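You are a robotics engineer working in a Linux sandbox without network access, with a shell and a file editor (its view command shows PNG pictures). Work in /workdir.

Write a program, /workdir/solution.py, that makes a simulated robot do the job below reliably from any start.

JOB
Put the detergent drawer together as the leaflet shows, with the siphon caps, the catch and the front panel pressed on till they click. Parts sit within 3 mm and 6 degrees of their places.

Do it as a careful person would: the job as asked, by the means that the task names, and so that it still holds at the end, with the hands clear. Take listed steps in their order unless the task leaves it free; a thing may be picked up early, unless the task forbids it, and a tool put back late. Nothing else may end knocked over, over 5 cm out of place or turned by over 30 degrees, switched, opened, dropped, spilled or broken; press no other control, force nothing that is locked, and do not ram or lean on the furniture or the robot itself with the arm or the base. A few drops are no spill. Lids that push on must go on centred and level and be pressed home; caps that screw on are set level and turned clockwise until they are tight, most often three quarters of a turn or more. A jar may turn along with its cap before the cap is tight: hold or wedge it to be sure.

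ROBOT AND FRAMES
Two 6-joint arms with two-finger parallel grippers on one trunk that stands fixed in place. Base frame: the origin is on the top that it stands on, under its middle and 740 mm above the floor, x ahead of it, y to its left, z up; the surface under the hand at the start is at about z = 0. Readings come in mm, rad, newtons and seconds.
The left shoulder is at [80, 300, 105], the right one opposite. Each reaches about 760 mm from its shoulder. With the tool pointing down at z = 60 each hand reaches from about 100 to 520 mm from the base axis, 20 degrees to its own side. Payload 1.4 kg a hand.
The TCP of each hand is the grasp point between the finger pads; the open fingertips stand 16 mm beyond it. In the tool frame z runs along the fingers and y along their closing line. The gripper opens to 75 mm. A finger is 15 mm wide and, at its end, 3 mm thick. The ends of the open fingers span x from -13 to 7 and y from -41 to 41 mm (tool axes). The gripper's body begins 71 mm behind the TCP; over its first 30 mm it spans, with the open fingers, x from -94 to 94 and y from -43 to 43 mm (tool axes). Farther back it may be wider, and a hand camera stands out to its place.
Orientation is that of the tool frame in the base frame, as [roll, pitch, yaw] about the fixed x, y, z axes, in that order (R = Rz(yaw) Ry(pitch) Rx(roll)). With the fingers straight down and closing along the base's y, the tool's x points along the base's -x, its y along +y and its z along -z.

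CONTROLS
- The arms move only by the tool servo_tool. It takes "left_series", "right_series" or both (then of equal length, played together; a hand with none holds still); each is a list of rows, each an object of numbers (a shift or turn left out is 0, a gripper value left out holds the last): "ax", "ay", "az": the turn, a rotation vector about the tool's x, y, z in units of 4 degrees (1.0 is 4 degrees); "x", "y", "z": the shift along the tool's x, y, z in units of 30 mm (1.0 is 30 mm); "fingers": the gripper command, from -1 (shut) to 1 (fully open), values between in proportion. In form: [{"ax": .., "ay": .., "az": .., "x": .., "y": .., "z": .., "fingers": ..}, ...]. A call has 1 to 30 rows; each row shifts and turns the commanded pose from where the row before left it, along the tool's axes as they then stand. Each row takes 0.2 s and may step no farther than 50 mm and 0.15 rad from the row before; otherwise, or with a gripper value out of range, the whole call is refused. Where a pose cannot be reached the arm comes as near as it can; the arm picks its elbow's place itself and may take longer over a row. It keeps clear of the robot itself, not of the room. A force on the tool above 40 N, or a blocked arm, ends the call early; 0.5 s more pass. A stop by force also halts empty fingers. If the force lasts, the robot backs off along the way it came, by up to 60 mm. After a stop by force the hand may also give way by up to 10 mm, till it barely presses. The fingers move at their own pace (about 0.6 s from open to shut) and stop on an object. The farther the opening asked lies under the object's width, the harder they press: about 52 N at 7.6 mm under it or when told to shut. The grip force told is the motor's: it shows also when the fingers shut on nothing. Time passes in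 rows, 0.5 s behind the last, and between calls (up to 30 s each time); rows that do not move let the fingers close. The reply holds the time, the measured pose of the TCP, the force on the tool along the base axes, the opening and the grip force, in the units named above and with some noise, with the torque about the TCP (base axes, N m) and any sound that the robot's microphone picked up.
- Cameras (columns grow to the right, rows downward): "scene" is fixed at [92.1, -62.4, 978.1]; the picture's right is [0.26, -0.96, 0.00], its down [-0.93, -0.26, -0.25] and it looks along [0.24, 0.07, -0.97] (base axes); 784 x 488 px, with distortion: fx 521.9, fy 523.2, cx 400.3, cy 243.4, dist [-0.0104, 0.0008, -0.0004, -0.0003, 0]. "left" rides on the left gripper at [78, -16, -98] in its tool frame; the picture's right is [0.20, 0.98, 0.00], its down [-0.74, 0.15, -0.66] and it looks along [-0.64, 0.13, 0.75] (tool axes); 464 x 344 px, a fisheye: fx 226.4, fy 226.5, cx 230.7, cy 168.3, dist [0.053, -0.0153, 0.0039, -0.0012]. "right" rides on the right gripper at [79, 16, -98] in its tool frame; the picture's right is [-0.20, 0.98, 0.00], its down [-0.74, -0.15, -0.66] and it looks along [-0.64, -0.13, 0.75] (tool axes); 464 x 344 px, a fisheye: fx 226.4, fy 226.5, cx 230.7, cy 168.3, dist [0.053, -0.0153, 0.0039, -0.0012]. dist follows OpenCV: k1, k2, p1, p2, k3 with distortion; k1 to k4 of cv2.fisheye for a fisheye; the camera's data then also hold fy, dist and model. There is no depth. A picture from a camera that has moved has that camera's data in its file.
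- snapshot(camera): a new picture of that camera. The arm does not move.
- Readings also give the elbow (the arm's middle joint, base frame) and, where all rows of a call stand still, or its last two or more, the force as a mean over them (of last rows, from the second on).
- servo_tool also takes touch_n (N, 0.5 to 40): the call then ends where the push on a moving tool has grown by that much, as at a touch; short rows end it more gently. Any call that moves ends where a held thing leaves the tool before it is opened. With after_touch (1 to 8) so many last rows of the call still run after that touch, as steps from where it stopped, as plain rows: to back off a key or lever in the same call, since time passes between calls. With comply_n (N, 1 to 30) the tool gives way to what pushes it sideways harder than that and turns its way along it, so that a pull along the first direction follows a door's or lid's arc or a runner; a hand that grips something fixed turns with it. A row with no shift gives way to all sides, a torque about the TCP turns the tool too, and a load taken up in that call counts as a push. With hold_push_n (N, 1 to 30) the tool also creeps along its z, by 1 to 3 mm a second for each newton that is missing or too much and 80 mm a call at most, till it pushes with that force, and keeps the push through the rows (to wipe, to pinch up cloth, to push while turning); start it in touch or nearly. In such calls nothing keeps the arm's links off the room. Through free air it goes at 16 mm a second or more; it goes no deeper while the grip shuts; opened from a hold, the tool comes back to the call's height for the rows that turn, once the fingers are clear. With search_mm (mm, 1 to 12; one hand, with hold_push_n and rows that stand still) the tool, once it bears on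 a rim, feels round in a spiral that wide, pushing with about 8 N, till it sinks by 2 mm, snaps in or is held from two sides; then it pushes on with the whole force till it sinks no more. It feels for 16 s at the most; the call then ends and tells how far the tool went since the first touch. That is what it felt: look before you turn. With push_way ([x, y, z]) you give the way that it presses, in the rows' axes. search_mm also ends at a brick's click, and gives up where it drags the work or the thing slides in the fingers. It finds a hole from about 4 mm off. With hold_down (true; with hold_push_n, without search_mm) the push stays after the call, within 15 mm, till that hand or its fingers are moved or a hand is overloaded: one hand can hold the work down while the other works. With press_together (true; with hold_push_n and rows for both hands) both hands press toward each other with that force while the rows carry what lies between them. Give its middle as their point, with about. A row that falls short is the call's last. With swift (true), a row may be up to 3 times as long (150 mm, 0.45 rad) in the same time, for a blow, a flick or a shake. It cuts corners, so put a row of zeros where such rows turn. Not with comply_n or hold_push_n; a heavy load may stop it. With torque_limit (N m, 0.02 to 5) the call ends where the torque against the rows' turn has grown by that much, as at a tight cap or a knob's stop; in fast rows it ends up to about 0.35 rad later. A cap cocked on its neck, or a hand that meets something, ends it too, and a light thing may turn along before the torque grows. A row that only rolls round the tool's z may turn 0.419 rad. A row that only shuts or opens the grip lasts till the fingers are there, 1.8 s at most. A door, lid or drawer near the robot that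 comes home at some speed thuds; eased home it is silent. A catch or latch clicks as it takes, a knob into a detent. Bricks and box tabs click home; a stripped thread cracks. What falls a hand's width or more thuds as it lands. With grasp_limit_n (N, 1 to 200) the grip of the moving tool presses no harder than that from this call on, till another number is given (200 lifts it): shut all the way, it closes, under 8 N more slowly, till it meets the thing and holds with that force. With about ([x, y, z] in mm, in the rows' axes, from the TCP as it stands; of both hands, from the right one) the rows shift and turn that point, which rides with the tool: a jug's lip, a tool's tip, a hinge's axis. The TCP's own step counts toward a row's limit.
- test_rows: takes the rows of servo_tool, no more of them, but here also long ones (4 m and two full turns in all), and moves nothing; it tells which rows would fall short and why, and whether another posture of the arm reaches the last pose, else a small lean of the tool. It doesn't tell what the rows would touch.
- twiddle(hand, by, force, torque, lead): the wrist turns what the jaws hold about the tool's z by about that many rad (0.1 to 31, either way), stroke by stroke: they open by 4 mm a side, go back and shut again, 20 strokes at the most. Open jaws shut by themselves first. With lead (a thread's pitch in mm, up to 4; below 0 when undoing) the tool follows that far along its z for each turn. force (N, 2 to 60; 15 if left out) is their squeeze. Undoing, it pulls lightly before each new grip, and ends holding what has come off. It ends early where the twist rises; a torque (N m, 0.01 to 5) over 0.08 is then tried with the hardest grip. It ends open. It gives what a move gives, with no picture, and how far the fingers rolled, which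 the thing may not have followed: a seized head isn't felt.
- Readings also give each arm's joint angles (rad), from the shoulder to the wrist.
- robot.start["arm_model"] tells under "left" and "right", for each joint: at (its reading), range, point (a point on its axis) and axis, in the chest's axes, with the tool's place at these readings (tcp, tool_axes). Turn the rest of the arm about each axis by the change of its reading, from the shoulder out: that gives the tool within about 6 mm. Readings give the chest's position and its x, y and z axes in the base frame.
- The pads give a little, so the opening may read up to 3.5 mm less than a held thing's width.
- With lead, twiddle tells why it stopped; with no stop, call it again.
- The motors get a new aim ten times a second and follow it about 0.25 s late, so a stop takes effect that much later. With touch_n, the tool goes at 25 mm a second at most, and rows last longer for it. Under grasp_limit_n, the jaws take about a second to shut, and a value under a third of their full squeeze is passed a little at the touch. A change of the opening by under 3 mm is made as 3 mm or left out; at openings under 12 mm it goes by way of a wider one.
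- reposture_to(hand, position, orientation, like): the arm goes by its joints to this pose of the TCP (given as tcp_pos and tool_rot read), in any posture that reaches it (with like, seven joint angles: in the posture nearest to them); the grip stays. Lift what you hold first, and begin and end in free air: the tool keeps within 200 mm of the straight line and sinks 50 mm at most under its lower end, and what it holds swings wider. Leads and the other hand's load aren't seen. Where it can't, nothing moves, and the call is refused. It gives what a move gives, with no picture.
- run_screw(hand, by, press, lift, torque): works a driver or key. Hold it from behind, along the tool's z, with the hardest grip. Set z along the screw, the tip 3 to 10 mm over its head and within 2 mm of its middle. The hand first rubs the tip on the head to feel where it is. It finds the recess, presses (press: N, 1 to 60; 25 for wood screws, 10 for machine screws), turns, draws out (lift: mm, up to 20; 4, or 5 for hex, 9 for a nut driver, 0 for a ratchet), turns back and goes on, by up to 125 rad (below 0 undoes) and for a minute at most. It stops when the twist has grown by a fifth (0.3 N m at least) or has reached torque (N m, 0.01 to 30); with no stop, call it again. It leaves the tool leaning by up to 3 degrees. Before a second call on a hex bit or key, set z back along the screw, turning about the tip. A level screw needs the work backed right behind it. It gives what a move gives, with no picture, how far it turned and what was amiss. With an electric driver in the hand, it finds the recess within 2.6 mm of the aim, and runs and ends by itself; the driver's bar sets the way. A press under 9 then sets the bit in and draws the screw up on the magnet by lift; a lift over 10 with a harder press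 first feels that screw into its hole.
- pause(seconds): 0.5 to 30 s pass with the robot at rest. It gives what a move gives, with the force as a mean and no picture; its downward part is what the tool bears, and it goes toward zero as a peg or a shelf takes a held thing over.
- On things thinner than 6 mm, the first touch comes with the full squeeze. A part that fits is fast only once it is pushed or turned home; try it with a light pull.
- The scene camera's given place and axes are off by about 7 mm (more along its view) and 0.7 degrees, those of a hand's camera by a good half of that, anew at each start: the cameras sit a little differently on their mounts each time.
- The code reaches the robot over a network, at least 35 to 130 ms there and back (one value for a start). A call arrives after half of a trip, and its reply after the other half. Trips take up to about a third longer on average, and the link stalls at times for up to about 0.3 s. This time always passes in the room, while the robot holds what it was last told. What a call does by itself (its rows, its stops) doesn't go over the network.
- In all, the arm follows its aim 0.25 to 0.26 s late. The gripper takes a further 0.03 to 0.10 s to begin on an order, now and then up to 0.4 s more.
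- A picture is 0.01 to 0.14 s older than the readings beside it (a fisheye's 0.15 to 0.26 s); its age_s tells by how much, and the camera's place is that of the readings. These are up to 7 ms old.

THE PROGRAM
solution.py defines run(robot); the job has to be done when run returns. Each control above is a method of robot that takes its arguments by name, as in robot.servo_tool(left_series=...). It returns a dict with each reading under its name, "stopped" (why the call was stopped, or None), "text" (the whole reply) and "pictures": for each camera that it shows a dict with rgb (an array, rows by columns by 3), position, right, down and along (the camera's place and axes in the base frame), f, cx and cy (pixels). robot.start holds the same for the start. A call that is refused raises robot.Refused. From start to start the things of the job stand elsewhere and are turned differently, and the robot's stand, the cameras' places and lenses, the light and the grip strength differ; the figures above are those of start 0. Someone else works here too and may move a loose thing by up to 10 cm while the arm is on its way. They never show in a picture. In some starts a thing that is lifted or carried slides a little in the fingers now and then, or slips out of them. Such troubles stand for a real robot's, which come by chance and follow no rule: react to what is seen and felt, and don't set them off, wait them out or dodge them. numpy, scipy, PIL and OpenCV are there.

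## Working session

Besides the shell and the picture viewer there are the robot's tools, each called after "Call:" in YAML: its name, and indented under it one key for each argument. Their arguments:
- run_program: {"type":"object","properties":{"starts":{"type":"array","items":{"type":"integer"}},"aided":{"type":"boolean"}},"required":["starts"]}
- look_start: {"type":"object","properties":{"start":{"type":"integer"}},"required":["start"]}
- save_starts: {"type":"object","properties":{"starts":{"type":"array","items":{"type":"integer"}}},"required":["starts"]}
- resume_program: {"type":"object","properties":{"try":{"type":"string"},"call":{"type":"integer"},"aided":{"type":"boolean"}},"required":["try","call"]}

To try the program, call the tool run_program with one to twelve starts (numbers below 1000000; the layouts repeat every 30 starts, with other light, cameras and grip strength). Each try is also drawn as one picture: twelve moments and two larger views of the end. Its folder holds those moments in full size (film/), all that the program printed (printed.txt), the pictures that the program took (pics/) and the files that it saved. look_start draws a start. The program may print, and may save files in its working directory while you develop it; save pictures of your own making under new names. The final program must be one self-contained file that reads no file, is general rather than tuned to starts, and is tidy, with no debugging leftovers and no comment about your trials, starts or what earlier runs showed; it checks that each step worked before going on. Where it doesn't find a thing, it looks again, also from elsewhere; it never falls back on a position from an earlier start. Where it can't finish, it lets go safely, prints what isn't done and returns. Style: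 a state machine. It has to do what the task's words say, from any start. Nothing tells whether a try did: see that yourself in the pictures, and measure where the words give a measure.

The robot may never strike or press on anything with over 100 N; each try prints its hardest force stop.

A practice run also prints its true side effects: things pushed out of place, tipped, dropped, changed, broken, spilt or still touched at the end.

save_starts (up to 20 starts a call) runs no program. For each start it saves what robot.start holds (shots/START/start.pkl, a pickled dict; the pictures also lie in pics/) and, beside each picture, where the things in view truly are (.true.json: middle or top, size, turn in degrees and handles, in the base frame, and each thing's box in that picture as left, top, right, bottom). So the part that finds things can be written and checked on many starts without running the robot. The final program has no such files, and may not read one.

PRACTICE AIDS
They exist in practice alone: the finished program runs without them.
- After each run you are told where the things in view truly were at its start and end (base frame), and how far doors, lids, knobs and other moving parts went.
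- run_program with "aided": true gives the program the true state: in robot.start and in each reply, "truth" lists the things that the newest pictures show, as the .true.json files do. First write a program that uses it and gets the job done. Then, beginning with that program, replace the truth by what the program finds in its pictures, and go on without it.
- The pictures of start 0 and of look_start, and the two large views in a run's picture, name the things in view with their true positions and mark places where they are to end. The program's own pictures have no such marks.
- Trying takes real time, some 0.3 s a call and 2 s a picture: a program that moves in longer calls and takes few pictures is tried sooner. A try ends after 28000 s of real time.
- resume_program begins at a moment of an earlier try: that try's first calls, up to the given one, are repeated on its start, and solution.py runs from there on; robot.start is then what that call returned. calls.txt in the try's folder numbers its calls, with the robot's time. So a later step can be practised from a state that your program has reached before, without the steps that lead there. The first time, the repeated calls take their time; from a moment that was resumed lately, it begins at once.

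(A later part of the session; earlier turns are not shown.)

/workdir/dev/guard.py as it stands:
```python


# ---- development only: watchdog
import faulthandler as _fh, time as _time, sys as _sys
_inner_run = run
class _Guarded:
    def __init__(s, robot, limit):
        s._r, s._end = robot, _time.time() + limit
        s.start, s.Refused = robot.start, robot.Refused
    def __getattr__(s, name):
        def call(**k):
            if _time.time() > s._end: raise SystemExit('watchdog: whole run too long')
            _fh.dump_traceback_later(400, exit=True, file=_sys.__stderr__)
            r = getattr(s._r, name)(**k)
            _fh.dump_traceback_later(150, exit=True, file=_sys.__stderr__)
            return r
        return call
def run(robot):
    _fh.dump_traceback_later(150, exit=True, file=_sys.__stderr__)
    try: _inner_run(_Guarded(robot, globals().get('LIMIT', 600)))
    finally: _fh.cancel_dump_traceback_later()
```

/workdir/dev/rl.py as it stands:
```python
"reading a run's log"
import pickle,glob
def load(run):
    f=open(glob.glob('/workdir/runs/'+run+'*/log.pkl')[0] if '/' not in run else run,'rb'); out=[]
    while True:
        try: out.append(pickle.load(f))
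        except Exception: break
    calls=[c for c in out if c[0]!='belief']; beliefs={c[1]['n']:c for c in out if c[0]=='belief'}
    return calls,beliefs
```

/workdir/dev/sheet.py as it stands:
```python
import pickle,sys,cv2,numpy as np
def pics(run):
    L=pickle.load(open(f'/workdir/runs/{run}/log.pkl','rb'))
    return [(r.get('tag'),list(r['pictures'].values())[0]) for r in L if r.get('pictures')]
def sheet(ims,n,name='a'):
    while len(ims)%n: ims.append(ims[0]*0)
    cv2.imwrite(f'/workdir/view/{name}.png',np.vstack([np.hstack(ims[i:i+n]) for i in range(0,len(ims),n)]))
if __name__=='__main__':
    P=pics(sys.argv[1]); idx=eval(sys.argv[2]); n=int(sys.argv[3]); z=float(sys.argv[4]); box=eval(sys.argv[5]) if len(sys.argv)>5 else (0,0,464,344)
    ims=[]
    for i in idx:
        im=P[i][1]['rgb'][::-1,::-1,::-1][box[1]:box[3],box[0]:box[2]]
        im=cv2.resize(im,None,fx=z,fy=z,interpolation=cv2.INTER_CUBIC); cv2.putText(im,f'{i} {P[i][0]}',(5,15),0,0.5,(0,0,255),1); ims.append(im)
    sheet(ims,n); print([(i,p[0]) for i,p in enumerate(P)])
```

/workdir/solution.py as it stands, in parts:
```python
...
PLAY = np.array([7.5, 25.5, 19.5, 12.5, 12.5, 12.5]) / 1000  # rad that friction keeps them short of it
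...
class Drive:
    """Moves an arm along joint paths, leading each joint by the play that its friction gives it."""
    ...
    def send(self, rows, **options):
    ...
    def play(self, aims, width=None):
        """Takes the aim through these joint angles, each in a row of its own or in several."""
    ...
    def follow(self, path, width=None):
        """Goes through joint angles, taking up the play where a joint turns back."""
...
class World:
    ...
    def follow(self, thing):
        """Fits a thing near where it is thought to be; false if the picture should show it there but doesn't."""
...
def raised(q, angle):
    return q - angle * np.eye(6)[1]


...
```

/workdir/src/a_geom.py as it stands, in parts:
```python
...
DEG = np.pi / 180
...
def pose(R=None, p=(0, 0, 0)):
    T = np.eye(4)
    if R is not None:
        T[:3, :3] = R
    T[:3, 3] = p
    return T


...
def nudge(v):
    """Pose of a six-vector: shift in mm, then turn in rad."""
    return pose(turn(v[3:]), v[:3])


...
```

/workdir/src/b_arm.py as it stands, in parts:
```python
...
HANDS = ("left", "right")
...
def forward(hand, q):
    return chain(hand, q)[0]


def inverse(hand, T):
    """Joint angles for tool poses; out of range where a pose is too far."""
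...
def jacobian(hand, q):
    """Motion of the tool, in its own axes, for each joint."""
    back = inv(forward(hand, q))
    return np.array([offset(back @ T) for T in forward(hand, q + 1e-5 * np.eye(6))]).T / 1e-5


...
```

View /workdir/view/a.png

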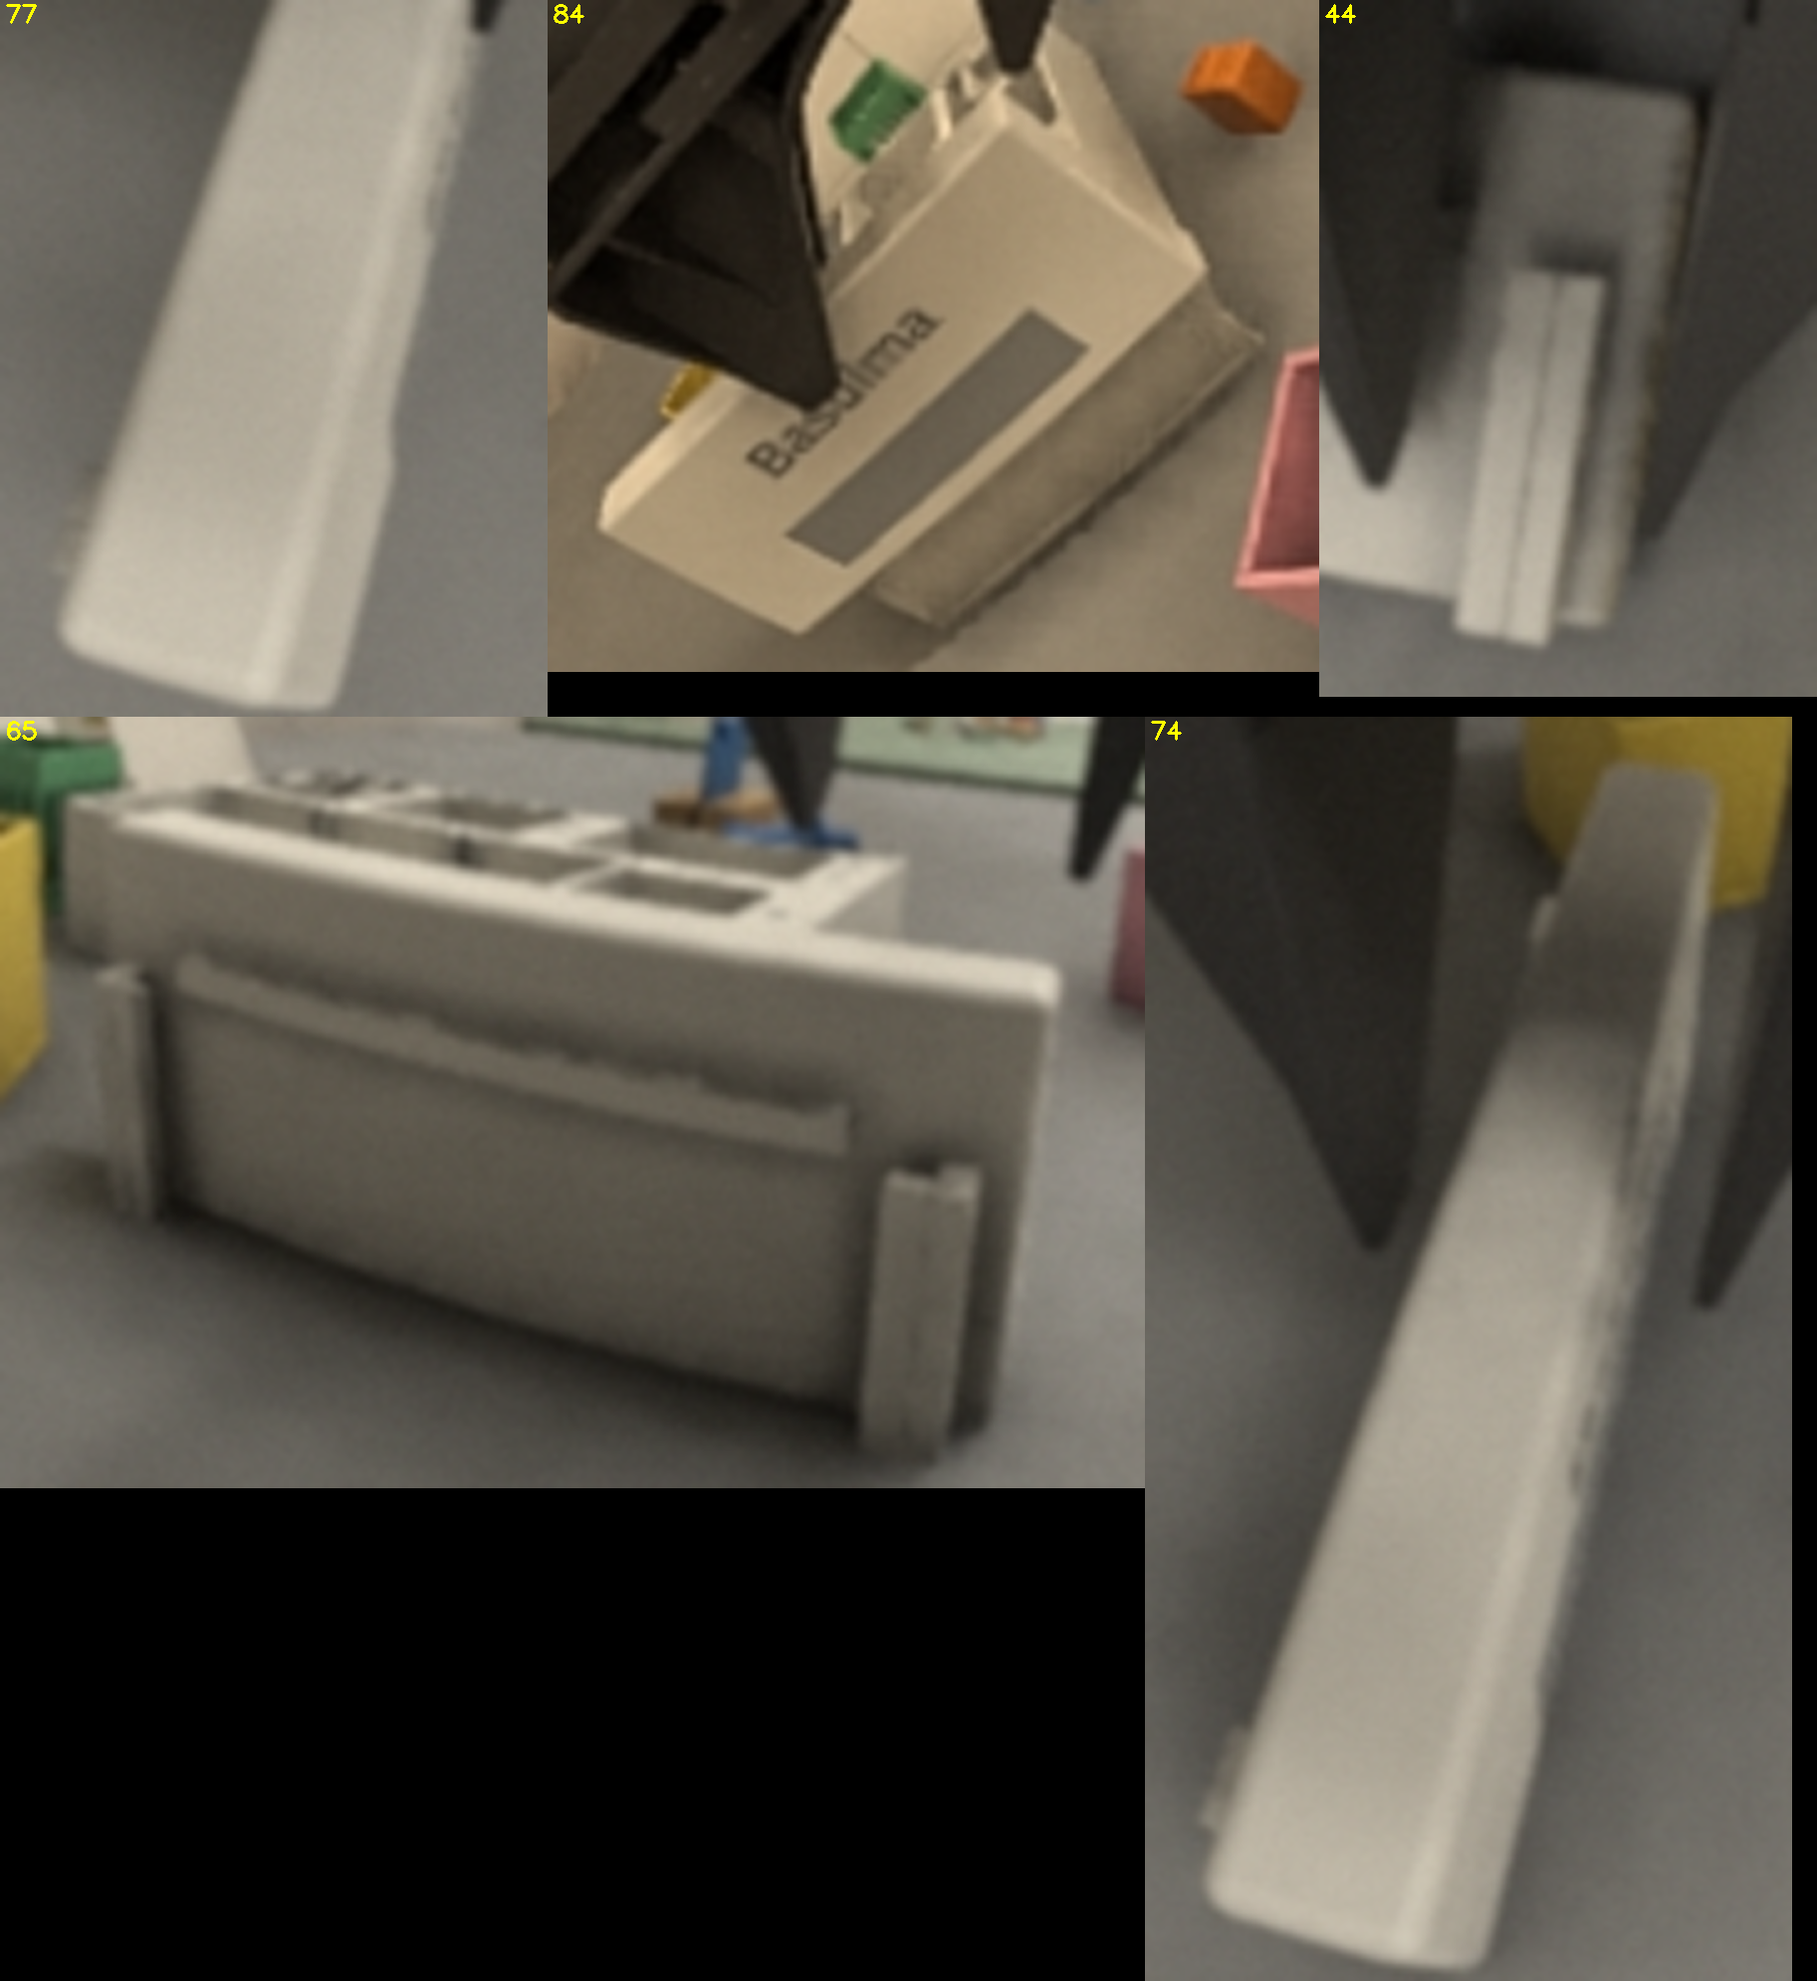

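```bash
cd /workdir && cat > dev/tr.sh <<'E'
#!/bin/bash
# tr.sh run from to [exclude-regex] [width]
awk -v a=$2 -v b=$3 '{n=substr($1,2)+0; if(n>=a&&n<=b) print}' /workdir/runs/$1/trace.txt | grep -vE "${4:-zzzz}" | sed -E 's/ +/ /g; s/ \| unknown:$//; s/ stops so far: [0-9]+//; s/ cpu [0-9]+//' | cut -c1-${5:-200}
E
chmod +x dev/tr.sh; dev/tr.sh 012_start0 75 192 "vs truth|servo . [0-9] rows|servo . .. rows" 170 | head -120
```

```text
[75 136s] look right drawer:0.93/49%/x0 catch:0.80/100%/x8
[75 136s] off 0.85 [0.72 0.15 1.11] [ 0.28 -0.29 0.12] sd [0.27 0.23 0.35 0.21 0.22 0.33] lead [ -5. -22. -10. 23. -2. -1.] inhand 
[76 138s] sink 20.6 went 20.2 vs seat 
[77 138s] look right drawer:0.91/45%/x1 catch:0.69/100%/x10
[78 139s] sink 1.1 went 0.5 vs seat 
[80 144s] carry catch
[81 144s] look right drawer:0.95/60%/x8 catch:0.87/68%/x4
[83 146s] look right drawer:0.93/47%/x6 bleach:0.91/100%/x5 catch:0.77/68%/x1 leaflet:0.74/49%/x41
[83 146s] align catch
[87 154s] look right drawer:0.90/43%/x13 catch:0.72/45%/x1
[88 154s] look left drawer:0.89/89%/x15 catch:0.59/49%/x11
[88 154s] off 2.40 [-1.74 0.47 -4.52] [-0.69 0.55 0.41] sd [0.22 0.34 0.31 0.39 0.34 0.43] lead [ -3. -17. 4. 3. -1. -5.] inhand [ 1.63 -0.03 -0.72 0.49 -0. 1.43]
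[90 157s] look right drawer:0.93/43%/x2 catch:0.78/67%/x1
[91 157s] look left drawer:0.89/92%/x5 catch:0.61/70%/x4
[91 157s] off 0.36 [-0.09 0.05 -1.08] [-0.06 -0.05 0.17] sd [0.2 0.27 0.26 0.32 0.29 0.36] lead [ -3. -16. -4. 12. -1. -2.] inhand [ 1.71 -0.03 -0.88 0.6 -0.01 1.52]
[91 157s] insert catch
[92 160s] sink 9.4 went 3.3 vs seat [ 1.31 -1.34 15.16 -0.8 -0.26 0.24]
[93 162s] align catch
[97 169s] look right drawer:0.91/44%/x1 catch:0.74/54%/x2
[98 169s] look left drawer:0.75/40%/x5 catch:0.63/59%/x9
[98 169s] off 3.12 [ 1.09 2.64 -3.79] [-0.3 -0.17 0.19] sd [0.2 0.24 0.25 0.28 0.27 0.34] lead [ -4. -14. -1. 13. -5. -2.] inhand [ 1.79 -0.02 -1.03 0.59 0.04 1.49]
[100 172s] look right drawer:0.92/43%/x1 catch:0.78/68%/x2
[101 172s] look left drawer:0.77/40%/x2 catch:0.72/67%/x11
[101 172s] off 1.21 [-1.11 0.39 -0.59] [-0.12 0.21 0.07] sd [0.19 0.21 0.22 0.25 0.24 0.3 ] lead [ -6. -16. -0. 11. -4. -2.] inhand [ 1.83 -0.01 -1.13 0.65 0.09 1.46]
[103 174s] look right drawer:0.94/44%/x17 catch:0.75/68%/x3
[104 174s] look left drawer:0.77/40%/x3 catch:0.75/64%/x31
[104 174s] off 1.85 [-0.85 -1.62 -0.42] [0.24 1.6 0.01] sd [0.67 0.58 0.45 1.31 1.16 1.3 ] lead [ -2. -13. -10. 14. 0. -0.] inhand [ 3.43 -0.12 -0.42 0.14 1.62 1.44]
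[106 177s] look right drawer:0.91/43%/x8 catch:0.76/69%/x29
[107 177s] look left drawer:0.77/39%/x2 catch:0.67/81%/x5
[107 177s] off 1.12 [ 0.97 0.34 -0.32] [-0.52 -1.28 -0.35] sd [0.26 0.27 0.27 0.48 0.46 0.53] lead [ -1. -18. -2. 11. 1. 2.] inhand [ 2.35 0.09 -1.57 1.01 0.25 1.68]
[109 180s] look right drawer:0.94/44%/x1 catch:0.79/73%/x10
[110 180s] look left drawer:0.76/40%/x4 catch:0.80/73%/x12
[110 180s] off 1.63 [1.04 0.28 3.9 ] [ 0.39 -0.65 0.06] sd [0.23 0.23 0.23 0.35 0.36 0.44] lead [ -3. -11. 0. 11. -6. 1.] inhand [ 2.26 -0.02 -1.64 0.72 0.15 1.65]
[112 182s] look right drawer:0.92/43%/x2 catch:0.73/68%/x8
[113 182s] look left drawer:0.73/39%/x8 catch:0.81/60%/x23
[113 182s] off 1.85 [-0.43 1.61 -2.2 ] [ 0.06 0.11 -0.26] sd [0.21 0.21 0.22 0.29 0.3 0.36] lead [ -4. -18. -0. 14. -3. -4.] inhand [ 2.29 0.01 -1.68 0.87 0.08 1.74]
[113 182s] insert catch
[114 185s] sink 8.3 went 0.9 vs seat [ 2.37 -0.55 16.38 -0.67 -0.47 -0.27]
[115 187s] align catch
[119 194s] look right drawer:0.93/44%/x0 catch:0.77/71%/x11
[120 194s] look left drawer:0.83/88%/x8 catch:0.61/58%/x4
[120 194s] off 3.42 [ 1.78 2.58 -3.65] [ 0.06 -0.13 0.38] sd [0.21 0.21 0.23 0.27 0.28 0.33] lead [ -1. -15. 2. 12. 1. 2.] inhand [ 2.26 -0.03 -1.64 0.77 0. 1.64]
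[122 197s] look right drawer:0.90/44%/x0 catch:0.75/68%/x6
[123 197s] look left drawer:0.83/90%/x4 catch:0.53/80%/x2
[123 197s] off 0.56 [ 0.24 -0.08 -1.44] [-0.31 0.11 -0.25] sd [0.19 0.19 0.21 0.24 0.25 0.3 ] lead [ -1. -22. 10. 6. -1. 1.] inhand [ 2.23 -0.01 -1.62 0.87 0. 1.75]
[125 200s] look right drawer:0.93/43%/x1 catch:0.77/74%/x7
[126 200s] look left drawer:0.82/90%/x6 catch:0.65/78%/x6
[126 200s] off 1.21 [-1.16 -0.31 0.01] [0.03 0.08 0.06] sd [0.19 0.18 0.2 0.22 0.23 0.28] lead [ -2. -19. 6. 8. -0. -0.] inhand [ 2.22 -0.04 -1.62 0.79 -0.02 1.71]
[128 203s] look right drawer:0.93/42%/x1 catch:0.79/74%/x4
[129 203s] look left drawer:0.83/90%/x6 catch:0.57/78%/x4
[129 203s] off 1.73 [-1.62 -0.35 -1.2 ] [0.08 0.06 0.19] sd [0.19 0.18 0.2 0.2 0.21 0.27] lead [ -5. -10. -14. 20. -1. -2.] inhand [ 2.19 -0.06 -1.57 0.71 0.02 1.64]
[131 206s] look right drawer:0.93/44%/x1 catch:0.74/68%/x4
[132 206s] look left drawer:0.83/91%/x9 catch:0.66/79%/x8
[132 206s] off 1.41 [ 0.91 -0.91 1.03] [-0.09 -0.06 -0.28] sd [0.18 0.17 0.19 0.19 0.2 0.25] lead [ -3. -10. -11. 18. -2. -2.] inhand [ 2.17 -0.05 -1.58 0.81 0.02 1.73]
[134 208s] look right drawer:0.93/43%/x2 catch:0.76/73%/x7
[135 208s] look left drawer:0.83/90%/x10 catch:0.65/79%/x6
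[135 208s] off 1.20 [1.06 0.43 0.59] [ 0.13 -0.12 0.22] sd [0.18 0.17 0.19 0.18 0.19 0.24] lead [ -1. -12. -7. 17. -1. 2.] inhand [ 2.16 -0.06 -1.58 0.76 0.03 1.69]
[135 208s] insert catch
[136 211s] sink 11.1 went 5.6 vs seat [-0.19 -1.17 14.49 -0.63 -0.2 0.23]
[137 213s] align catch
[141 219s] look right drawer:0.93/43%/x0 catch:0.71/46%/x1
[142 219s] look left drawer:0.83/93%/x4 catch:0.65/65%/x5
[142 219s] off 1.66 [-0.19 1.17 -3.71] [-0.34 -0.07 0.14] sd [0.19 0.18 0.2 0.18 0.19 0.23] lead [ -3. -7. -11. 13. -5. -1.] inhand [ 2.18 -0.05 -1.61 0.76 0.04 1.69]
[144 222s] look right drawer:0.92/44%/x0 catch:0.73/68%/x8
[145 222s] look left drawer:0.83/95%/x4 catch:0.75/80%/x5
[145 222s] off 3.19 [2.05 2.07 3.82] [ 0.36 -0.2 -0.24] sd [0.18 0.17 0.19 0.17 0.18 0.22] lead [ -2. -16. 18. -1. -2. -4.] inhand [ 2.18 -0.04 -1.62 0.81 0.02 1.71]
[147 225s] look right drawer:0.91/43%/x1 catch:0.76/62%/x5
[148 225s] look left drawer:0.83/94%/x6 catch:0.61/65%/x3
[148 225s] off 1.62 [-1.04 -0.64 -3.38] [-0.42 0.1 0.1 ] sd [0.18 0.16 0.19 0.16 0.17 0.21] lead [ -5. -18. 9. 3. -7. -4.] inhand [ 2.18 -0.05 -1.61 0.77 0.03 1.69]
[150 227s] look right drawer:0.91/44%/x0 catch:0.75/74%/x5
[151 227s] look left drawer:0.83/94%/x8 catch:0.64/78%/x6
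[151 227s] off 1.09 [-0.68 -0.75 -1.28] [0.12 0.13 0.04] sd [0.17 0.16 0.18 0.16 0.17 0.21] lead [ -3. -11. -8. 13. -4. -3.] inhand [ 2.18 -0.06 -1.61 0.74 0.06 1.65]
[153 230s] look right drawer:0.93/43%/x16 catch:0.74/68%/x5
[154 230s] look left drawer:0.83/95%/x11 catch:0.63/81%/x25
[154 230s] off 0.54 [-0.39 0.14 1.09] [ 0.26 -0.14 -0.1 ] sd [0.17 0.16 0.18 0.15 0.16 0.2 ] lead [ -3. -5. -23. 21. -2. -4.] inhand [ 2.18 -0.04 -1.59 0.79 0.07 1.67]
[156 233s] look right drawer:0.94/43%/x10 catch:0.75/73%/x8
[157 233s] look left drawer:0.83/95%/x20 catch:0.60/78%/x11
[157 233s] off 1.13 [0.91 0.27 1.82] [ 0.16 -0.23 0.16] sd [0.18 0.16 0.18 0.15 0.16 0.19] lead [ -2. -0. -16. 22. -2. -2.] inhand [ 2.17 -0.05 -1.58 0.77 0.06 1.64]
[157 233s] insert catch
[158 236s] sink 12.3 went 5.6 vs seat [ 1.24 -1.11 15.7 -0.69 -0.25 0.2 ]
[159 238s] align catch
[163 244s] look right drawer:0.93/42%/x0 catch:0.71/53%/x3
[164 244s] look left drawer:0.76/83%/x15 catch:0.63/59%/x4
[164 244s] off 3.71 [ 0.56 3.51 -3.45] [-0.32 -0.05 0.04] sd [0.18 0.17 0.2 0.15 0.16 0.19] lead [ -4. -19. 12. 2. -3. -3.] inhand [ 2.18 -0.04 -1.59 0.78 0.04 1.64]
[166 247s] look right drawer:0.93/44%/x1 catch:0.74/69%/x3
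[167 247s] look left drawer:0.78/84%/x4 catch:0.66/72%/x3
[167 247s] off 2.30 [-0.63 -2.16 -1.09] [-0.08 -0.11 -0.09] sd [0.18 0.16 0.19 0.14 0.15 0.18] lead [ -3. -6. -14. 18. -5. -3.] inhand [ 2.19 -0.03 -1.61 0.83 0.06 1.68]
[169 250s] look right drawer:0.93/44%/x2 catch:0.75/73%/x9
[170 250s] look left drawer:0.78/85%/x6 catch:0.67/73%/x7
[170 250s] off 0.92 [0.02 0.47 2.56] [ 0.44 -0.05 -0.08] sd [0.18 0.16 0.18 0.14 0.15 0.18] lead [ -2. -0. -14. 16. -1. -3.] inhand [ 2.19 -0.03 -1.61 0.81 0.05 1.67]
[172 252s] look right drawer:0.94/43%/x1 catch:0.77/73%/x7
[173 252s] look left drawer:0.78/84%/x9 catch:0.69/72%/x11
[173 252s] off 1.13 [0.24 1.07 0.72] [ 0.1 -0.03 0.02] sd [0.17 0.16 0.18 0.13 0.14 0.18] lead [-3. -3. -6. 12. -1. -5.] inhand [ 2.18 -0.04 -1.6 0.78 0.05 1.64]
[175 255s] look right drawer:0.91/44%/x2 catch:0.75/68%/x5
[176 255s] look left drawer:0.77/84%/x13 catch:0.59/76%/x14
[176 255s] off 0.87 [ 0.14 -0.8 -0.9 ] [-0.19 0.1 -0.03] sd [0.17 0.15 0.18 0.13 0.14 0.17] lead [-2. -5. -6. 11. -1. -4.] inhand [ 2.18 -0.03 -1.61 0.83 0.05 1.68]
[178 258s] look right drawer:0.91/44%/x0 catch:0.75/73%/x10
[179 258s] look left drawer:0.77/84%/x16 catch:0.54/82%/x17
[179 258s] off 0.64 [ 0.2 -0.45 -1.3 ] [-0.19 0.07 -0.01] sd [0.17 0.15 0.18 0.13 0.14 0.17] lead [-2. -9. -4. 10. -3. -4.] inhand [ 2.17 -0.04 -1.6 0.8 0.04 1.66]
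[179 258s] insert catch
[180 260s] sink 9.2 went 6.1 vs seat [-0.04 -0.62 12.06 -0.11 0.15 -0.08]
[181 262s] sink 14.1 went 7.5 vs seat [ 0.13 -0.72 4.57 -0.54 -0.07 -0.04]
[181 262s] press catch
[187 270s] release catch
[188 270s] look right drawer:0.92/43%/x0 catch:0.75/47%/x7
[191 273s] look right drawer:0.92/44%/x8 catch:0.80/73%/x5
[191 273s] check catch
[192 273s] look left drawer:0.75/83%/x41 catch:0.68/61%/x3
[192 273s] checked catch tries 5 [-0.37 -1.23 3.04 -0.11 0.74 0.11] 
[192 273s] next_step catch
[192 273s] plan gate
[192 273s] plan gate right w 12 pad [ 0. 0. 58.] -30 -30 [ 357. -264. 37.] final
[192 273s] reach gate
```

```bash
cd /workdir/dev && cat > a2.py <<'E'
from lib import *
from rl import load
def aims(C,h):
    "per call: aims of all rows, reading after"
    rd=lambda r: pose(Rotation.from_euler('xyz',r[h+'_tool_rot']).as_matrix(),r[h+'_tcp_pos'])
    T=rd(C[0][2]); out={}
    for i,(n,k,r) in enumerate(C[1:],1):
        if n=='reposture_to' and k['hand']==h: T=pose(Rotation.from_euler('xyz',k['orientation']).as_matrix(),k['position'])
        if n=='servo_tool' and h+'_series' in k:
            A=[]
            for row in k[h+'_series']:
                T=T@nudge(np.array([row.get(a,0) for a in('x','y','z','ax','ay','az')])*np.r_[[30]*3,[4*DEG]*3]); A.append(inverse(h,T))
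            out[i]=(np.array(A),inverse(h,rd(r)),np.array(r[h+'_contact_force']),r['time_s'])
            if r['stopped']: T=rd(r)
    return out
if __name__=='__main__':
    C,B=load(sys.argv[1]); h=sys.argv[2]; D=aims(C,h); last=None
    for i,(A,q,F,t) in D.items():
        if int(sys.argv[3])<=i<=int(sys.argv[4]):
            print(i,len(A),'q-aim',((q-A[-1])*1000).round().astype(int),'last step',((A[-1]-A[max(-len(A),-3)])*1000).round().astype(int),'moved',((q-last)*1000).round().astype(int),'F',F.round().astype(int))
        last=q
    print(q)
E
timeout 100 python3 a2.py 012_start0 right 84 181
```

```text
84 4 q-aim [ 10  42 -23   7  16  12] last step [  0 -14  73 -59   0   0] moved [ -10  -37  183 -131   -6  -24] F [6 9 2]
86 9 q-aim [ -4  43 -23   9 -11  -7] last step [  3  -3  12 -10   2   2] moved [ -1 -12  67 -56  -3   4] F [8 8 4]
89 9 q-aim [ -4  41 -15   0 -12 -11] last step [  3  -3  12 -10   2   2] moved [ -4 -18  19 -18  -1   0] F [10  9  2]
92 8 q-aim [ -3  32 -22   3 -10 -11] last step [ 0  0  6 -6  0  0] moved [  2 -13  37 -38   1   0] F [7 8 4]
93 7 q-aim [ -4 -13  18 -36  -8 -10] last step [  1  26 -92  66   0   0] moved [   0   58 -299  218    2    0] F [-8 -9 -4]
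94 4 q-aim [  3  45 -30  10   8 -12] last step [  0 -13  72 -59   0   0] moved [  -5  -12  172 -116   -4    1] F [7 8 3]
96 9 q-aim [ -3  40 -19   0  -8 -10] last step [  3  -3  12 -10   2   2] moved [  8 -19  78 -66   7   3] F [8 8 2]
99 9 q-aim [ -2  42 -19   2  -9 -10] last step [  3  -3  12 -10   2   2] moved [ -3 -14  11   4  -7   0] F [8 9 3]
102 9 q-aim [ -6  39 -10  -1 -13 -12] last step [  3  -3  12 -10   2   2] moved [-6 -6 13 -7 -3 -3] F [8 8 2]
105 9 q-aim [ -6  43 -18   1 -13 -14] last step [  3  -3  12 -10   2   2] moved [ 11 -11  17 -23  24   4] F [7 8 2]
108 9 q-aim [ -4  36 -20   2  -7 -13] last step [  3  -3  12 -10   2   2] moved [ -7   2 -18  16 -19  -8] F [7 6 2]
111 9 q-aim [ -3  43 -19  -1 -10  -9] last step [  3  -3  12 -10   2   2] moved [ 1 19 -6  4 -6  6] F [8 7 2]
114 7 q-aim [ -2  28 -22   2  -9  -7] last step [ 0  0  6 -6  0  0] moved [  1 -18  36 -32   1   1] F [7 6 4]
115 7 q-aim [ -5 -12   8 -20  -9  -9] last step [  1  26 -93  66   0   1] moved [   0   58 -306  234    0    0] F [-6 -8 -4]
116 4 q-aim [  5  49 -37  17 -10  11] last step [  0 -12  71 -58   0   0] moved [  -3  -10  179 -131    1   -7] F [7 9 3]
118 9 q-aim [ -7  40 -22   1 -14 -15] last step [  3  -3  11 -10   2   2] moved [  2 -22  81 -73  -1  -4] F [9 7 3]
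121 9 q-aim [ -6  47 -30   6 -12 -14] last step [  3  -3  11 -10   2   2] moved [-1 -4 -3 14  2  6] F [8 8 3]
124 9 q-aim [ -5  45 -25   5 -12 -12] last step [  3  -3  11 -10   2   2] moved [  1 -10  13  -7  -4  -3] F [8 7 2]
127 9 q-aim [ -3  35  -5  -7 -12 -11] last step [  3  -3  11 -10   2   2] moved [ 1 -5 12 -9  2  1] F [7 6 1]
130 9 q-aim [ -5  36  -9  -5 -11 -11] last step [  3  -3  11 -10   2   2] moved [ -3   9 -23  14   3   2] F [7 6 2]
133 9 q-aim [ -6  37 -12  -4 -11 -15] last step [  3  -3  11 -10   2   2] moved [ 1  0  2 -4 -3 -6] F [7 8 2]
136 9 q-aim [ -6  26 -15   1  -9 -15] last step [ 0  0  6 -6  0  0] moved [  0 -15  49 -42   2  -1] F [7 7 4]
137 7 q-aim [ -7 -21  27 -32  -9 -11] last step [  0  25 -90  65   0   0] moved [  -1   50 -286  221    1    1] F [-8 -9 -6]
138 4 q-aim [ -5  39 -23  12   8 -14] last step [  0 -13  71 -59   0   0] moved [   4  -10  162 -116   -3    1] F [8 8 3]
140 9 q-aim [ -5  33  -9   0  -8 -11] last step [  3  -3  12 -10   2   2] moved [  2 -19  80 -69   7   5] F [8 9 4]
143 9 q-aim [ -6  42 -38  14 -10  -9] last step [  3  -3  12 -10   2   2] moved [ -6   2 -31  20  -8   2] F [7 7 3]
146 9 q-aim [ -3  43 -29   9  -6  -9] last step [  3  -3  12 -10   2   2] moved [  4  -7  37 -18   5  -4] F [8 8 2]
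149 9 q-aim [ -5  37 -12  -1  -9 -10] last step [  3  -3  12 -10   2   2] moved [-4 -8  7 -5 -7 -1] F [8 9 2]
152 9 q-aim [ -5  30   3  -8 -10  -8] last step [  3  -3  12 -10   2   2] moved [ 1  0 -1  2  2  3] F [8 8 2]
155 9 q-aim [ -5  26  -3  -9 -10 -11] last step [  3  -3  12 -10   2   2] moved [ -1   3 -16   5   1  -5] F [8 7 3]
158 10 q-aim [ -2  21 -21   6  -9  -9] last step [ 0  0  6 -6  0  0] moved [  3 -10  40 -37   1   2] F [6 7 5]
159 7 q-aim [ -3  -9   6 -22  -4  -8] last step [  0  24 -91  65   0   0] moved [   3   70 -316  237    6    2] F [ -7 -10  -6]
160 4 q-aim [  5  42 -24   8  12 -10] last step [  0 -13  72 -59   0   0] moved [  -5  -27  198 -139   -4    1] F [7 8 3]
162 9 q-aim [ -3  44 -31  10 -10  -9] last step [  3  -3  12 -10   2   2] moved [  6 -10  59 -54   1   3] F [8 9 3]
165 9 q-aim [ -4  32  -5  -5  -7 -10] last step [  3  -3  12 -10   2   2] moved [ -7 -33  47 -20  -3  -5] F [8 7 3]
168 9 q-aim [ -6  26  -5  -4 -12  -9] last step [  3  -3  12 -10   2   2] moved [  0   6 -24  15  -7   1] F [8 7 3]
171 9 q-aim [ -5  29 -13   1 -11  -8] last step [  3  -3  12 -10   2   2] moved [ 3 10 -9  5  5  0] F [7 7 3]
174 9 q-aim [ -5  31 -14   1 -11  -8] last step [  3  -3  12 -10   2   2] moved [-2 -1  8 -3  1 -1] F [6 6 1]
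177 9 q-aim [ -6  35 -16   2 -10  -8] last step [  3  -3  12 -10   2   2] moved [ 1  1 -1 -1  1  1] F [8 8 3]
180 8 q-aim [ -4  34 -27  11  -7  -6] last step [ 0  0  6 -5  0  0] moved [  1  -4  32 -31   2   2] F [7 6 3]
181 6 q-aim [ -4  24 -34  21  -7  -7] last step [  0   0  12 -11   0   0] moved [  0 -13  53 -48   0  -1] F [6 6 5]
[-0.59 -0.35  1.22  1.26  1.58  0.02]
```

```bash
cd /workdir/dev && cat > a3.py <<'E'
from a2 import *
for run in sys.argv[1:]:
  C,B=load(run)
  for h in HANDS:
    D=aims(C,h); seq=[]
    def flush():
        if len(seq)>=3:
            R=np.array([q-A[-1] for i,A,q in seq]); q=seq[-1][2]; J=jacobian(h,q); X=(forward(h,q)[:3,:3]@(J@R.T)[:3]).T
            print(run,h,seq[0][0],len(seq),'q',q.round(1),'way',np.sign(seq[-1][1][-1]-seq[-1][1][-3]).astype(int),'mean',(R.mean(0)*1e3).round().astype(int),'sd',(R.std(0,ddof=1)*1e3).round(1),'mm',X.std(0,ddof=1).round(1))
        seq.clear()
    for i,(A,q,F,t) in D.items():
        if len(A)==9 and np.abs(A[0]-A[1]).max()<1e-6: seq.append((i,A,q))
        else: flush()
E
timeout 100 python3 a3.py 012_start0 012_start1 012_start23
```

```text
012_start0 left 253 4 q [ 1.2  0.   1.8  1.3  1.6 -1.7] way [ 1  1  1 -1  1  1] mean [ -6 -17  -9  10 -13 -10] sd [1.6 1.5 3.  3.1 1.7 2.5] mm [0.3 0.2 0.5]
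012_start0 left 277 5 q [0.4 1.1 0.6 1.5 1.1 1.6] way [ 1 -1  1 -1  1  1] mean [ -7  13  13  -3 -13 -13] sd [ 1.6  4.2 23.6 16.5  1.9  2.2] mm [0.6 0.6 5.2]
012_start0 right 66 5 q [0.7 0.2 1.9 0.9 1.8 0.7] way [ 1  1  1 -1  1  1] mean [ -3  -4 -10 -11 -12 -10] sd [1.9 3.7 1.9 3.8 1.2 2.2] mm [0.7 0.6 0.9]
012_start0 right 96 6 q [0.8 0.7 1.  1.2 1.7 0.5] way [ 1 -1  1 -1  1  1] mean [ -4  41 -17   0 -10 -12] sd [1.7 2.7 3.9 1.4 2.7 2.2] mm [0.5 0.9 1.4]
012_start0 right 118 6 q [0.8 0.7 1.  1.2 1.7 0.5] way [ 1 -1  1 -1  1  1] mean [ -5  40 -17  -1 -12 -13] sd [1.4 5.  9.8 5.6 1.  1.8] mm [0.9 0.4 0.7]
012_start0 right 140 6 q [0.8 0.7 1.  1.2 1.7 0.5] way [ 1 -1  1 -1  1  1] mean [ -5  35 -14   1  -9 -10] sd [ 0.9  6.8 15.7  9.4  1.8  1.3] mm [0.9 0.8 2. ]
012_start0 right 162 6 q [0.8 0.7 1.  1.2 1.7 0.5] way [ 1 -1  1 -1  1  1] mean [ -5  33 -14   1 -10  -9] sd [1.  6.5 9.5 5.5 1.6 0.9] mm [0.3 0.7 1.2]
012_start0 right 210 6 q [ 0.9  0.6  1.   1.2  1.2 -0.9] way [ 1 -1  1 -1  1  1] mean [ -6  31 -12   3  -8 -11] sd [2.  2.5 6.8 4.9 2.3 2.4] mm [0.7 0.7 1.4]
012_start0 right 316 4 q [ 1.6 -0.4  2.3  1.1  1.4 -0.6] way [ 1  1  1 -1  1  1] mean [-13   0  -3 -15  -5 -16] sd [3.  1.9 2.1 2.1 1.  3.5] mm [0.6 0.8 0.4]
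012_start0 right 333 6 q [1.  0.2 1.6 1.1 1.7 0.8] way [ 1  1  1 -1  1  1] mean [ -7  -9 -13  -2  -9 -10] sd [2.3 4.  4.8 4.9 1.5 3.3] mm [0.7 0.8 1.2]
012_start0 right 355 6 q [1.  0.2 1.6 1.1 1.7 0.8] way [ 1  1  1 -1  1  1] mean [ -4  -9 -13   0  -7  -8] sd [2.5 4.9 5.3 6.  1.1 3.3] mm [0.8 0.6 0.5]
012_start0 right 384 3 q [0.1 0.4 1.7 1.2 1.3 1.1] way [ 1  1  1 -1  1  1] mean [  3 -16 -16  -4 -14   0] sd [1.8 1.5 1.3 1.7 0.7 1.8] mm [0.4 0.7 0.5]
012_start0 right 410 5 q [ 0.9 -0.3  2.4  0.7  2.2  1.1] way [ 1  1  1 -1  1  1] mean [  2   9 -21   1  -3   0] sd [3.5 3.5 3.2 4.6 4.8 5.7] mm [0.5 0.3 0.9]
012_start1 left 52 5 q [ 0.2 -0.6  2.6  0.8  0.8 -1.3] way [ 1  1  1 -1  1  1] mean [ -8  -7 -13  25  -4  -7] sd [3.4 4.5 2.1 2.1 3.3 5.9] mm [0.7 0.7 0.5]
012_start1 left 82 6 q [ 1.1  0.3  1.4  1.3  1.5 -0.6] way [ 1 -1  1 -1  1  1] mean [ -9  20 -21  14  -4  -9] sd [ 2.8 11.6  8.1  4.1  8.2  3.4] mm [2.3 0.4 5.3]
012_start1 left 103 6 q [ 1.1  0.3  1.4  1.3  1.5 -0.6] way [ 1 -1  1 -1  1  1] mean [ -3 -11 -36  50  11  -5] sd [ 1.6 12.5  9.7 15.3  5.1  4. ] mm [0.8 2.  6.4]
012_start1 left 119 6 q [ 1.1  0.3  1.4  1.3  1.5 -0.6] way [ 1 -1  1 -1  1  1] mean [ -5   9 -26  24   0  -9] sd [ 2.3 10.1  7.   5.3  5.2  2. ] mm [1.3 1.2 4. ]
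012_start1 left 148 6 q [ 1.1  0.4  1.4  1.3  1.5 -0.6] way [ 1 -1  1 -1  1  1] mean [ -4  26 -21  21  -7  -7] sd [1.9 6.3 9.1 7.  1.6 2.9] mm [0.6 0.6 0.4]
012_start1 left 170 5 q [ 1.1  0.4  1.4  1.3  1.5 -0.6] way [ 1 -1  1 -1  1  1] mean [ -5  30 -30  26  -8  -7] sd [1.6 2.7 3.4 3.2 0.9 1.7] mm [0.5 0.4 0.1]
012_start1 left 300 6 q [0.6 0.9 0.8 1.  1.9 0.6] way [ 1 -1  1 -1  1  1] mean [ -9  42 -50  44 -10  -8] sd [ 0.3  6.6 12.   6.5  1.   0.9] mm [0.7 0.4 0.6]
012_start1 left 344 4 q [0.8 0.4 1.4 1.3 1.6 0.7] way [ 1 -1  1 -1  1  1] mean [-10  32 -42  35  -7  -8] sd [1.5 0.6 1.  1.7 1.2 2.5] mm [0.5 0.6 0.3]
012_start1 left 367 4 q [ 0.4  0.4  1.5  1.   1.4 -0.6] way [ 1  1  1 -1  1  1] mean [-10 -22 -30  28  -9  -8] sd [1.7 3.7 5.1 5.3 2.5 2.4] mm [0.3 0.5 0.5]
012_start1 left 385 6 q [ 0.8  0.8  0.8  1.3  1.4 -0.8] way [ 1 -1  1 -1  1  1] mean [-12  48 -56  40  -8  -9] sd [ 2.1  7.2 14.2  9.   3.   2.7] mm [0.7 0.6 0.4]
012_start1 right 217 6 q [0.6 0.8 0.9 1.2 1.7 0.6] way [ 1 -1  1 -1  1  1] mean [ -7  34 -21  18 -14 -11] sd [ 0.6  5.1 10.9  6.1  2.1  1.8] mm [0.8 0.2 0.6]
012_start1 right 265 6 q [ 0.7  0.7  0.9  1.1  1.2 -0.8] way [ 1 -1  1 -1  1  1] mean [ -8  26  -6  12 -11 -14] sd [0.6 3.7 3.5 2.  1.9 3.5] mm [0.2 0.7 0.9]
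012_start1 right 428 6 q [ 0.8  0.4  1.4  1.1  1.4 -0.8] way [ 1 -1  1 -1  1  1] mean [ -4  19  -9  12  -7 -11] sd [1.4 2.6 4.7 4.6 2.3 3.3] mm [0.3 0.5 0.3]
012_start1 right 457 3 q [ 0.2 -0.6  2.6  0.4  1.4 -0.2] way [ 1  1  1 -1  1  1] mean [-10 -18 -19  23 -17 -14] sd [1.6 3.6 3.8 1.5 2.5 2.1] mm [0.6 0.1 0.5]
012_start23 left 29 4 q [ 1.1  0.3  1.4  1.1  1.4 -0. ] way [ 1 -1  1 -1  1  1] mean [ -7  31 -13  16  -9 -11] sd [1.  3.3 6.5 5.5 3.1 0.9] mm [0.2 0.7 0.5]
012_start23 left 45 6 q [ 1.1  0.3  1.4  1.1  1.4 -0. ] way [ 1 -1  1 -1  1  1] mean [ -5  29 -12  15  -7  -9] sd [1.8 2.3 3.5 3.6 1.6 2.2] mm [0.4 0.6 0.2]
012_start23 left 67 6 q [ 1.1  0.3  1.4  1.   1.4 -0. ] way [ 1 -1  1 -1  1  1] mean [ -2  23 -23  24  -3  -9] sd [ 1.6  6.6 14.4 10.   3.6  1.8] mm [0.8 0.8 5.8]
012_start23 left 89 6 q [1.1 0.2 1.7 0.7 1.5 0. ] way [ 1 -1  1 -1  1  1] mean [ -1   5 -35  53   1  -9] sd [ 0.8 10.   3.3 21.3  6.   1.7] mm [2.1 5.1 1.6]
012_start23 left 111 4 q [1.1 0.1 1.8 0.6 1.4 0.1] way [ 1  1  1 -1  1  1] mean [  0 -26 -28  18  -2  -5] sd [ 1.7  3.6  6.9 12.   5.1  2.1] mm [1.  1.6 2.7]
012_start23 right 237 6 q [0.7 0.9 0.6 1.3 1.5 0. ] way [ 1 -1  1 -1  1  1] mean [ -5  29  -4   9 -11  -7] sd [0.6 4.5 9.3 6.3 1.7 1.7] mm [0.3 0.5 1.4]
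012_start23 right 259 6 q [0.7 0.9 0.6 1.3 1.5 0. ] way [ 1 -1  1 -1  1  1] mean [-6 20 15 -4 -9 -8] sd [ 1.   6.2 11.1  6.5  1.2  0.9] mm [0.5 0.4 1.4]
```

```bash
cd /workdir/dev && sed -n '86,89p' ../runs/012_start0/calls.txt | cut -c1-700; cat > a4.py <<'E'
from lib import *
from rl import load
def aims(C,h,f):
    rd=lambda r: pose(Rotation.from_euler('xyz',r[h+'_tool_rot']).as_matrix(),r[h+'_tcp_pos'])
    T=rd(C[0][2]); out=[]
    for i,(n,k,r) in enumerate(C[1:],1):
        if n=='reposture_to' and k['hand']==h: T=pose(Rotation.from_euler('xyz',k['orientation']).as_matrix(),k['position'])
        if n=='servo_tool' and h+'_series' in k:
            rows=k[h+'_series']
            for row in rows: T=f(T,np.array([row.get(a,0) for a in('x','y','z','ax','ay','az')]))
            app=len(rows)==9 and np.abs([rows[1].get(a,0) for a in 'xyz']).max()<1e-6
            out.append((i,app,inverse(h,rd(r))-inverse(h,T),rd(r)[:3,3]-T[:3,3]))
            if r['stopped']: T=rd(r)
    return out
U=np.r_[[30]*3,[4*DEG]*3]
F={'plain':lambda T,v:T@nudge(v*U)}
for d in (2,3,4): F['round%d'%d]=lambda T,v,d=d:T@nudge(v.round(d)*U)
F['turn first']=lambda T,v:T@nudge(v*U*[0,0,0,1,1,1])@nudge(v*U*[1,1,1,0,0,0])
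L=[load(r)[0] for r in ('012_start0','012_start1','012_start23')]
for name,f in F.items():
    d=[]
    for C in L:
        for h in HANDS:
            o=aims(C,h,f); d+=[np.r_[(b[2]-a[2])*1e3,b[3]-a[3]] for a,b in zip(o,o[1:]) if a[1] and b[1]]
    print(name,len(d),np.median(np.abs(d),0)*1.48/1.414)
o=aims(L[0],'right',F['plain']); print(np.array([x[3] for x in o if x[1] and 85<x[0]<180]).T.round(1))
E
timeout 100 python3 a4.py
```

```text
86 154.5 s servo_tool
87 154.5 s snapshot
88 154.7 s snapshot
89 157.3 s servo_tool
plain 164 [1.68 3.88 4.95 4.85 1.95 2.49 0.54 0.66 0.86]
round2 164 [1.57 4.76 5.79 5.   2.02 2.63 0.65 0.68 0.94]
round3 164 [1.7  3.95 4.97 4.9  1.96 2.48 0.54 0.67 0.84]
round4 164 [1.68 3.88 4.97 4.85 1.95 2.47 0.54 0.66 0.86]
turn first 164 [ 2.96  9.56 12.68 10.48  3.68  3.5   0.93  1.03  0.95]
[[  1.5   1.8   2.7   1.8   1.9   2.7   3.2   2.6   3.4   3.9   2.9   1.4   2.4   3.1   1.6   3.6   2.6   2.1   1.    2.4   2.3   2.    1.7   1.9   2.1   2.4]
 [  1.3   1.5   2.    2.3   0.4   1.2   1.3   2.5   1.6   1.9   1.9   1.8   1.2   1.1   0.    2.    1.8   0.8   0.    1.1   2.2   0.6   0.4   1.2   0.8   0.7]
 [-12.7 -14.  -12.6 -13.2 -14.4 -14.2 -10.6 -13.8 -11.8 -12.9 -13.  -14.  -13.3 -12.9 -12.   -8.6 -11.3 -12.9 -14.  -10.2 -11.5 -12.3  -9.8  -9.1  -9.9 -11. ]]
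```

```bash
cd /workdir && cat > dev/y3.py <<'E'
def run(robot):
    arm=Drive(robot,'right'); np.set_printoptions(linewidth=200,suppress=True,precision=2)
    q0=np.array([0.8,0.35,1.1,1.3,1.7,0.5]); up=np.array([14,-16,50,-40,10,12])/1000; way=np.sign(up)
    arm.follow([raised(arm.q,arm.q[1]+0.25),raised(q0,0.2),q0],0)
    ref=q0+arm.lead+way*PLAY
    def show(tag):
        d=arm.q-q0; T=forward('right',arm.q); print(tag,(d*1e3).round(1),T[:3,3]-forward('right',q0)[:3,3],arm.reply['time_s'])
    back=ref-up-2*way*PLAY
    for i in range(6):
        arm.play([back]*2+list(np.linspace(ref-up,ref,6))); show('A')
    for i in range(6):
        arm.send([{}]); show('B1')
    for i in range(3):
        arm.send([{}]*8); show('B8')
    for i in range(6):
        arm.play([back]*2+[ref-up*f for f in (1,.6,.3,.15,.07,0,0,0)]); show('D')
    for i in range(14):
        arm.play([ref+up*(i+1)/16]); d=arm.q-q0-up*(i+1)/16; print('C',(d*1e3).round(1),forward('right',arm.q)[:3,3]-forward('right',q0+up*(i+1)/16)[:3,3])
E
cat src/*.py dev/y3.py > solution.py; echo "LIMIT=400" >> solution.py; cat dev/guard.py >> solution.py; (sleep 45; top -b -n 2 -d 5 | tail -25 | head -14) > /tmp/top.txt 2>&1 &
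```

```text
(no output)
```

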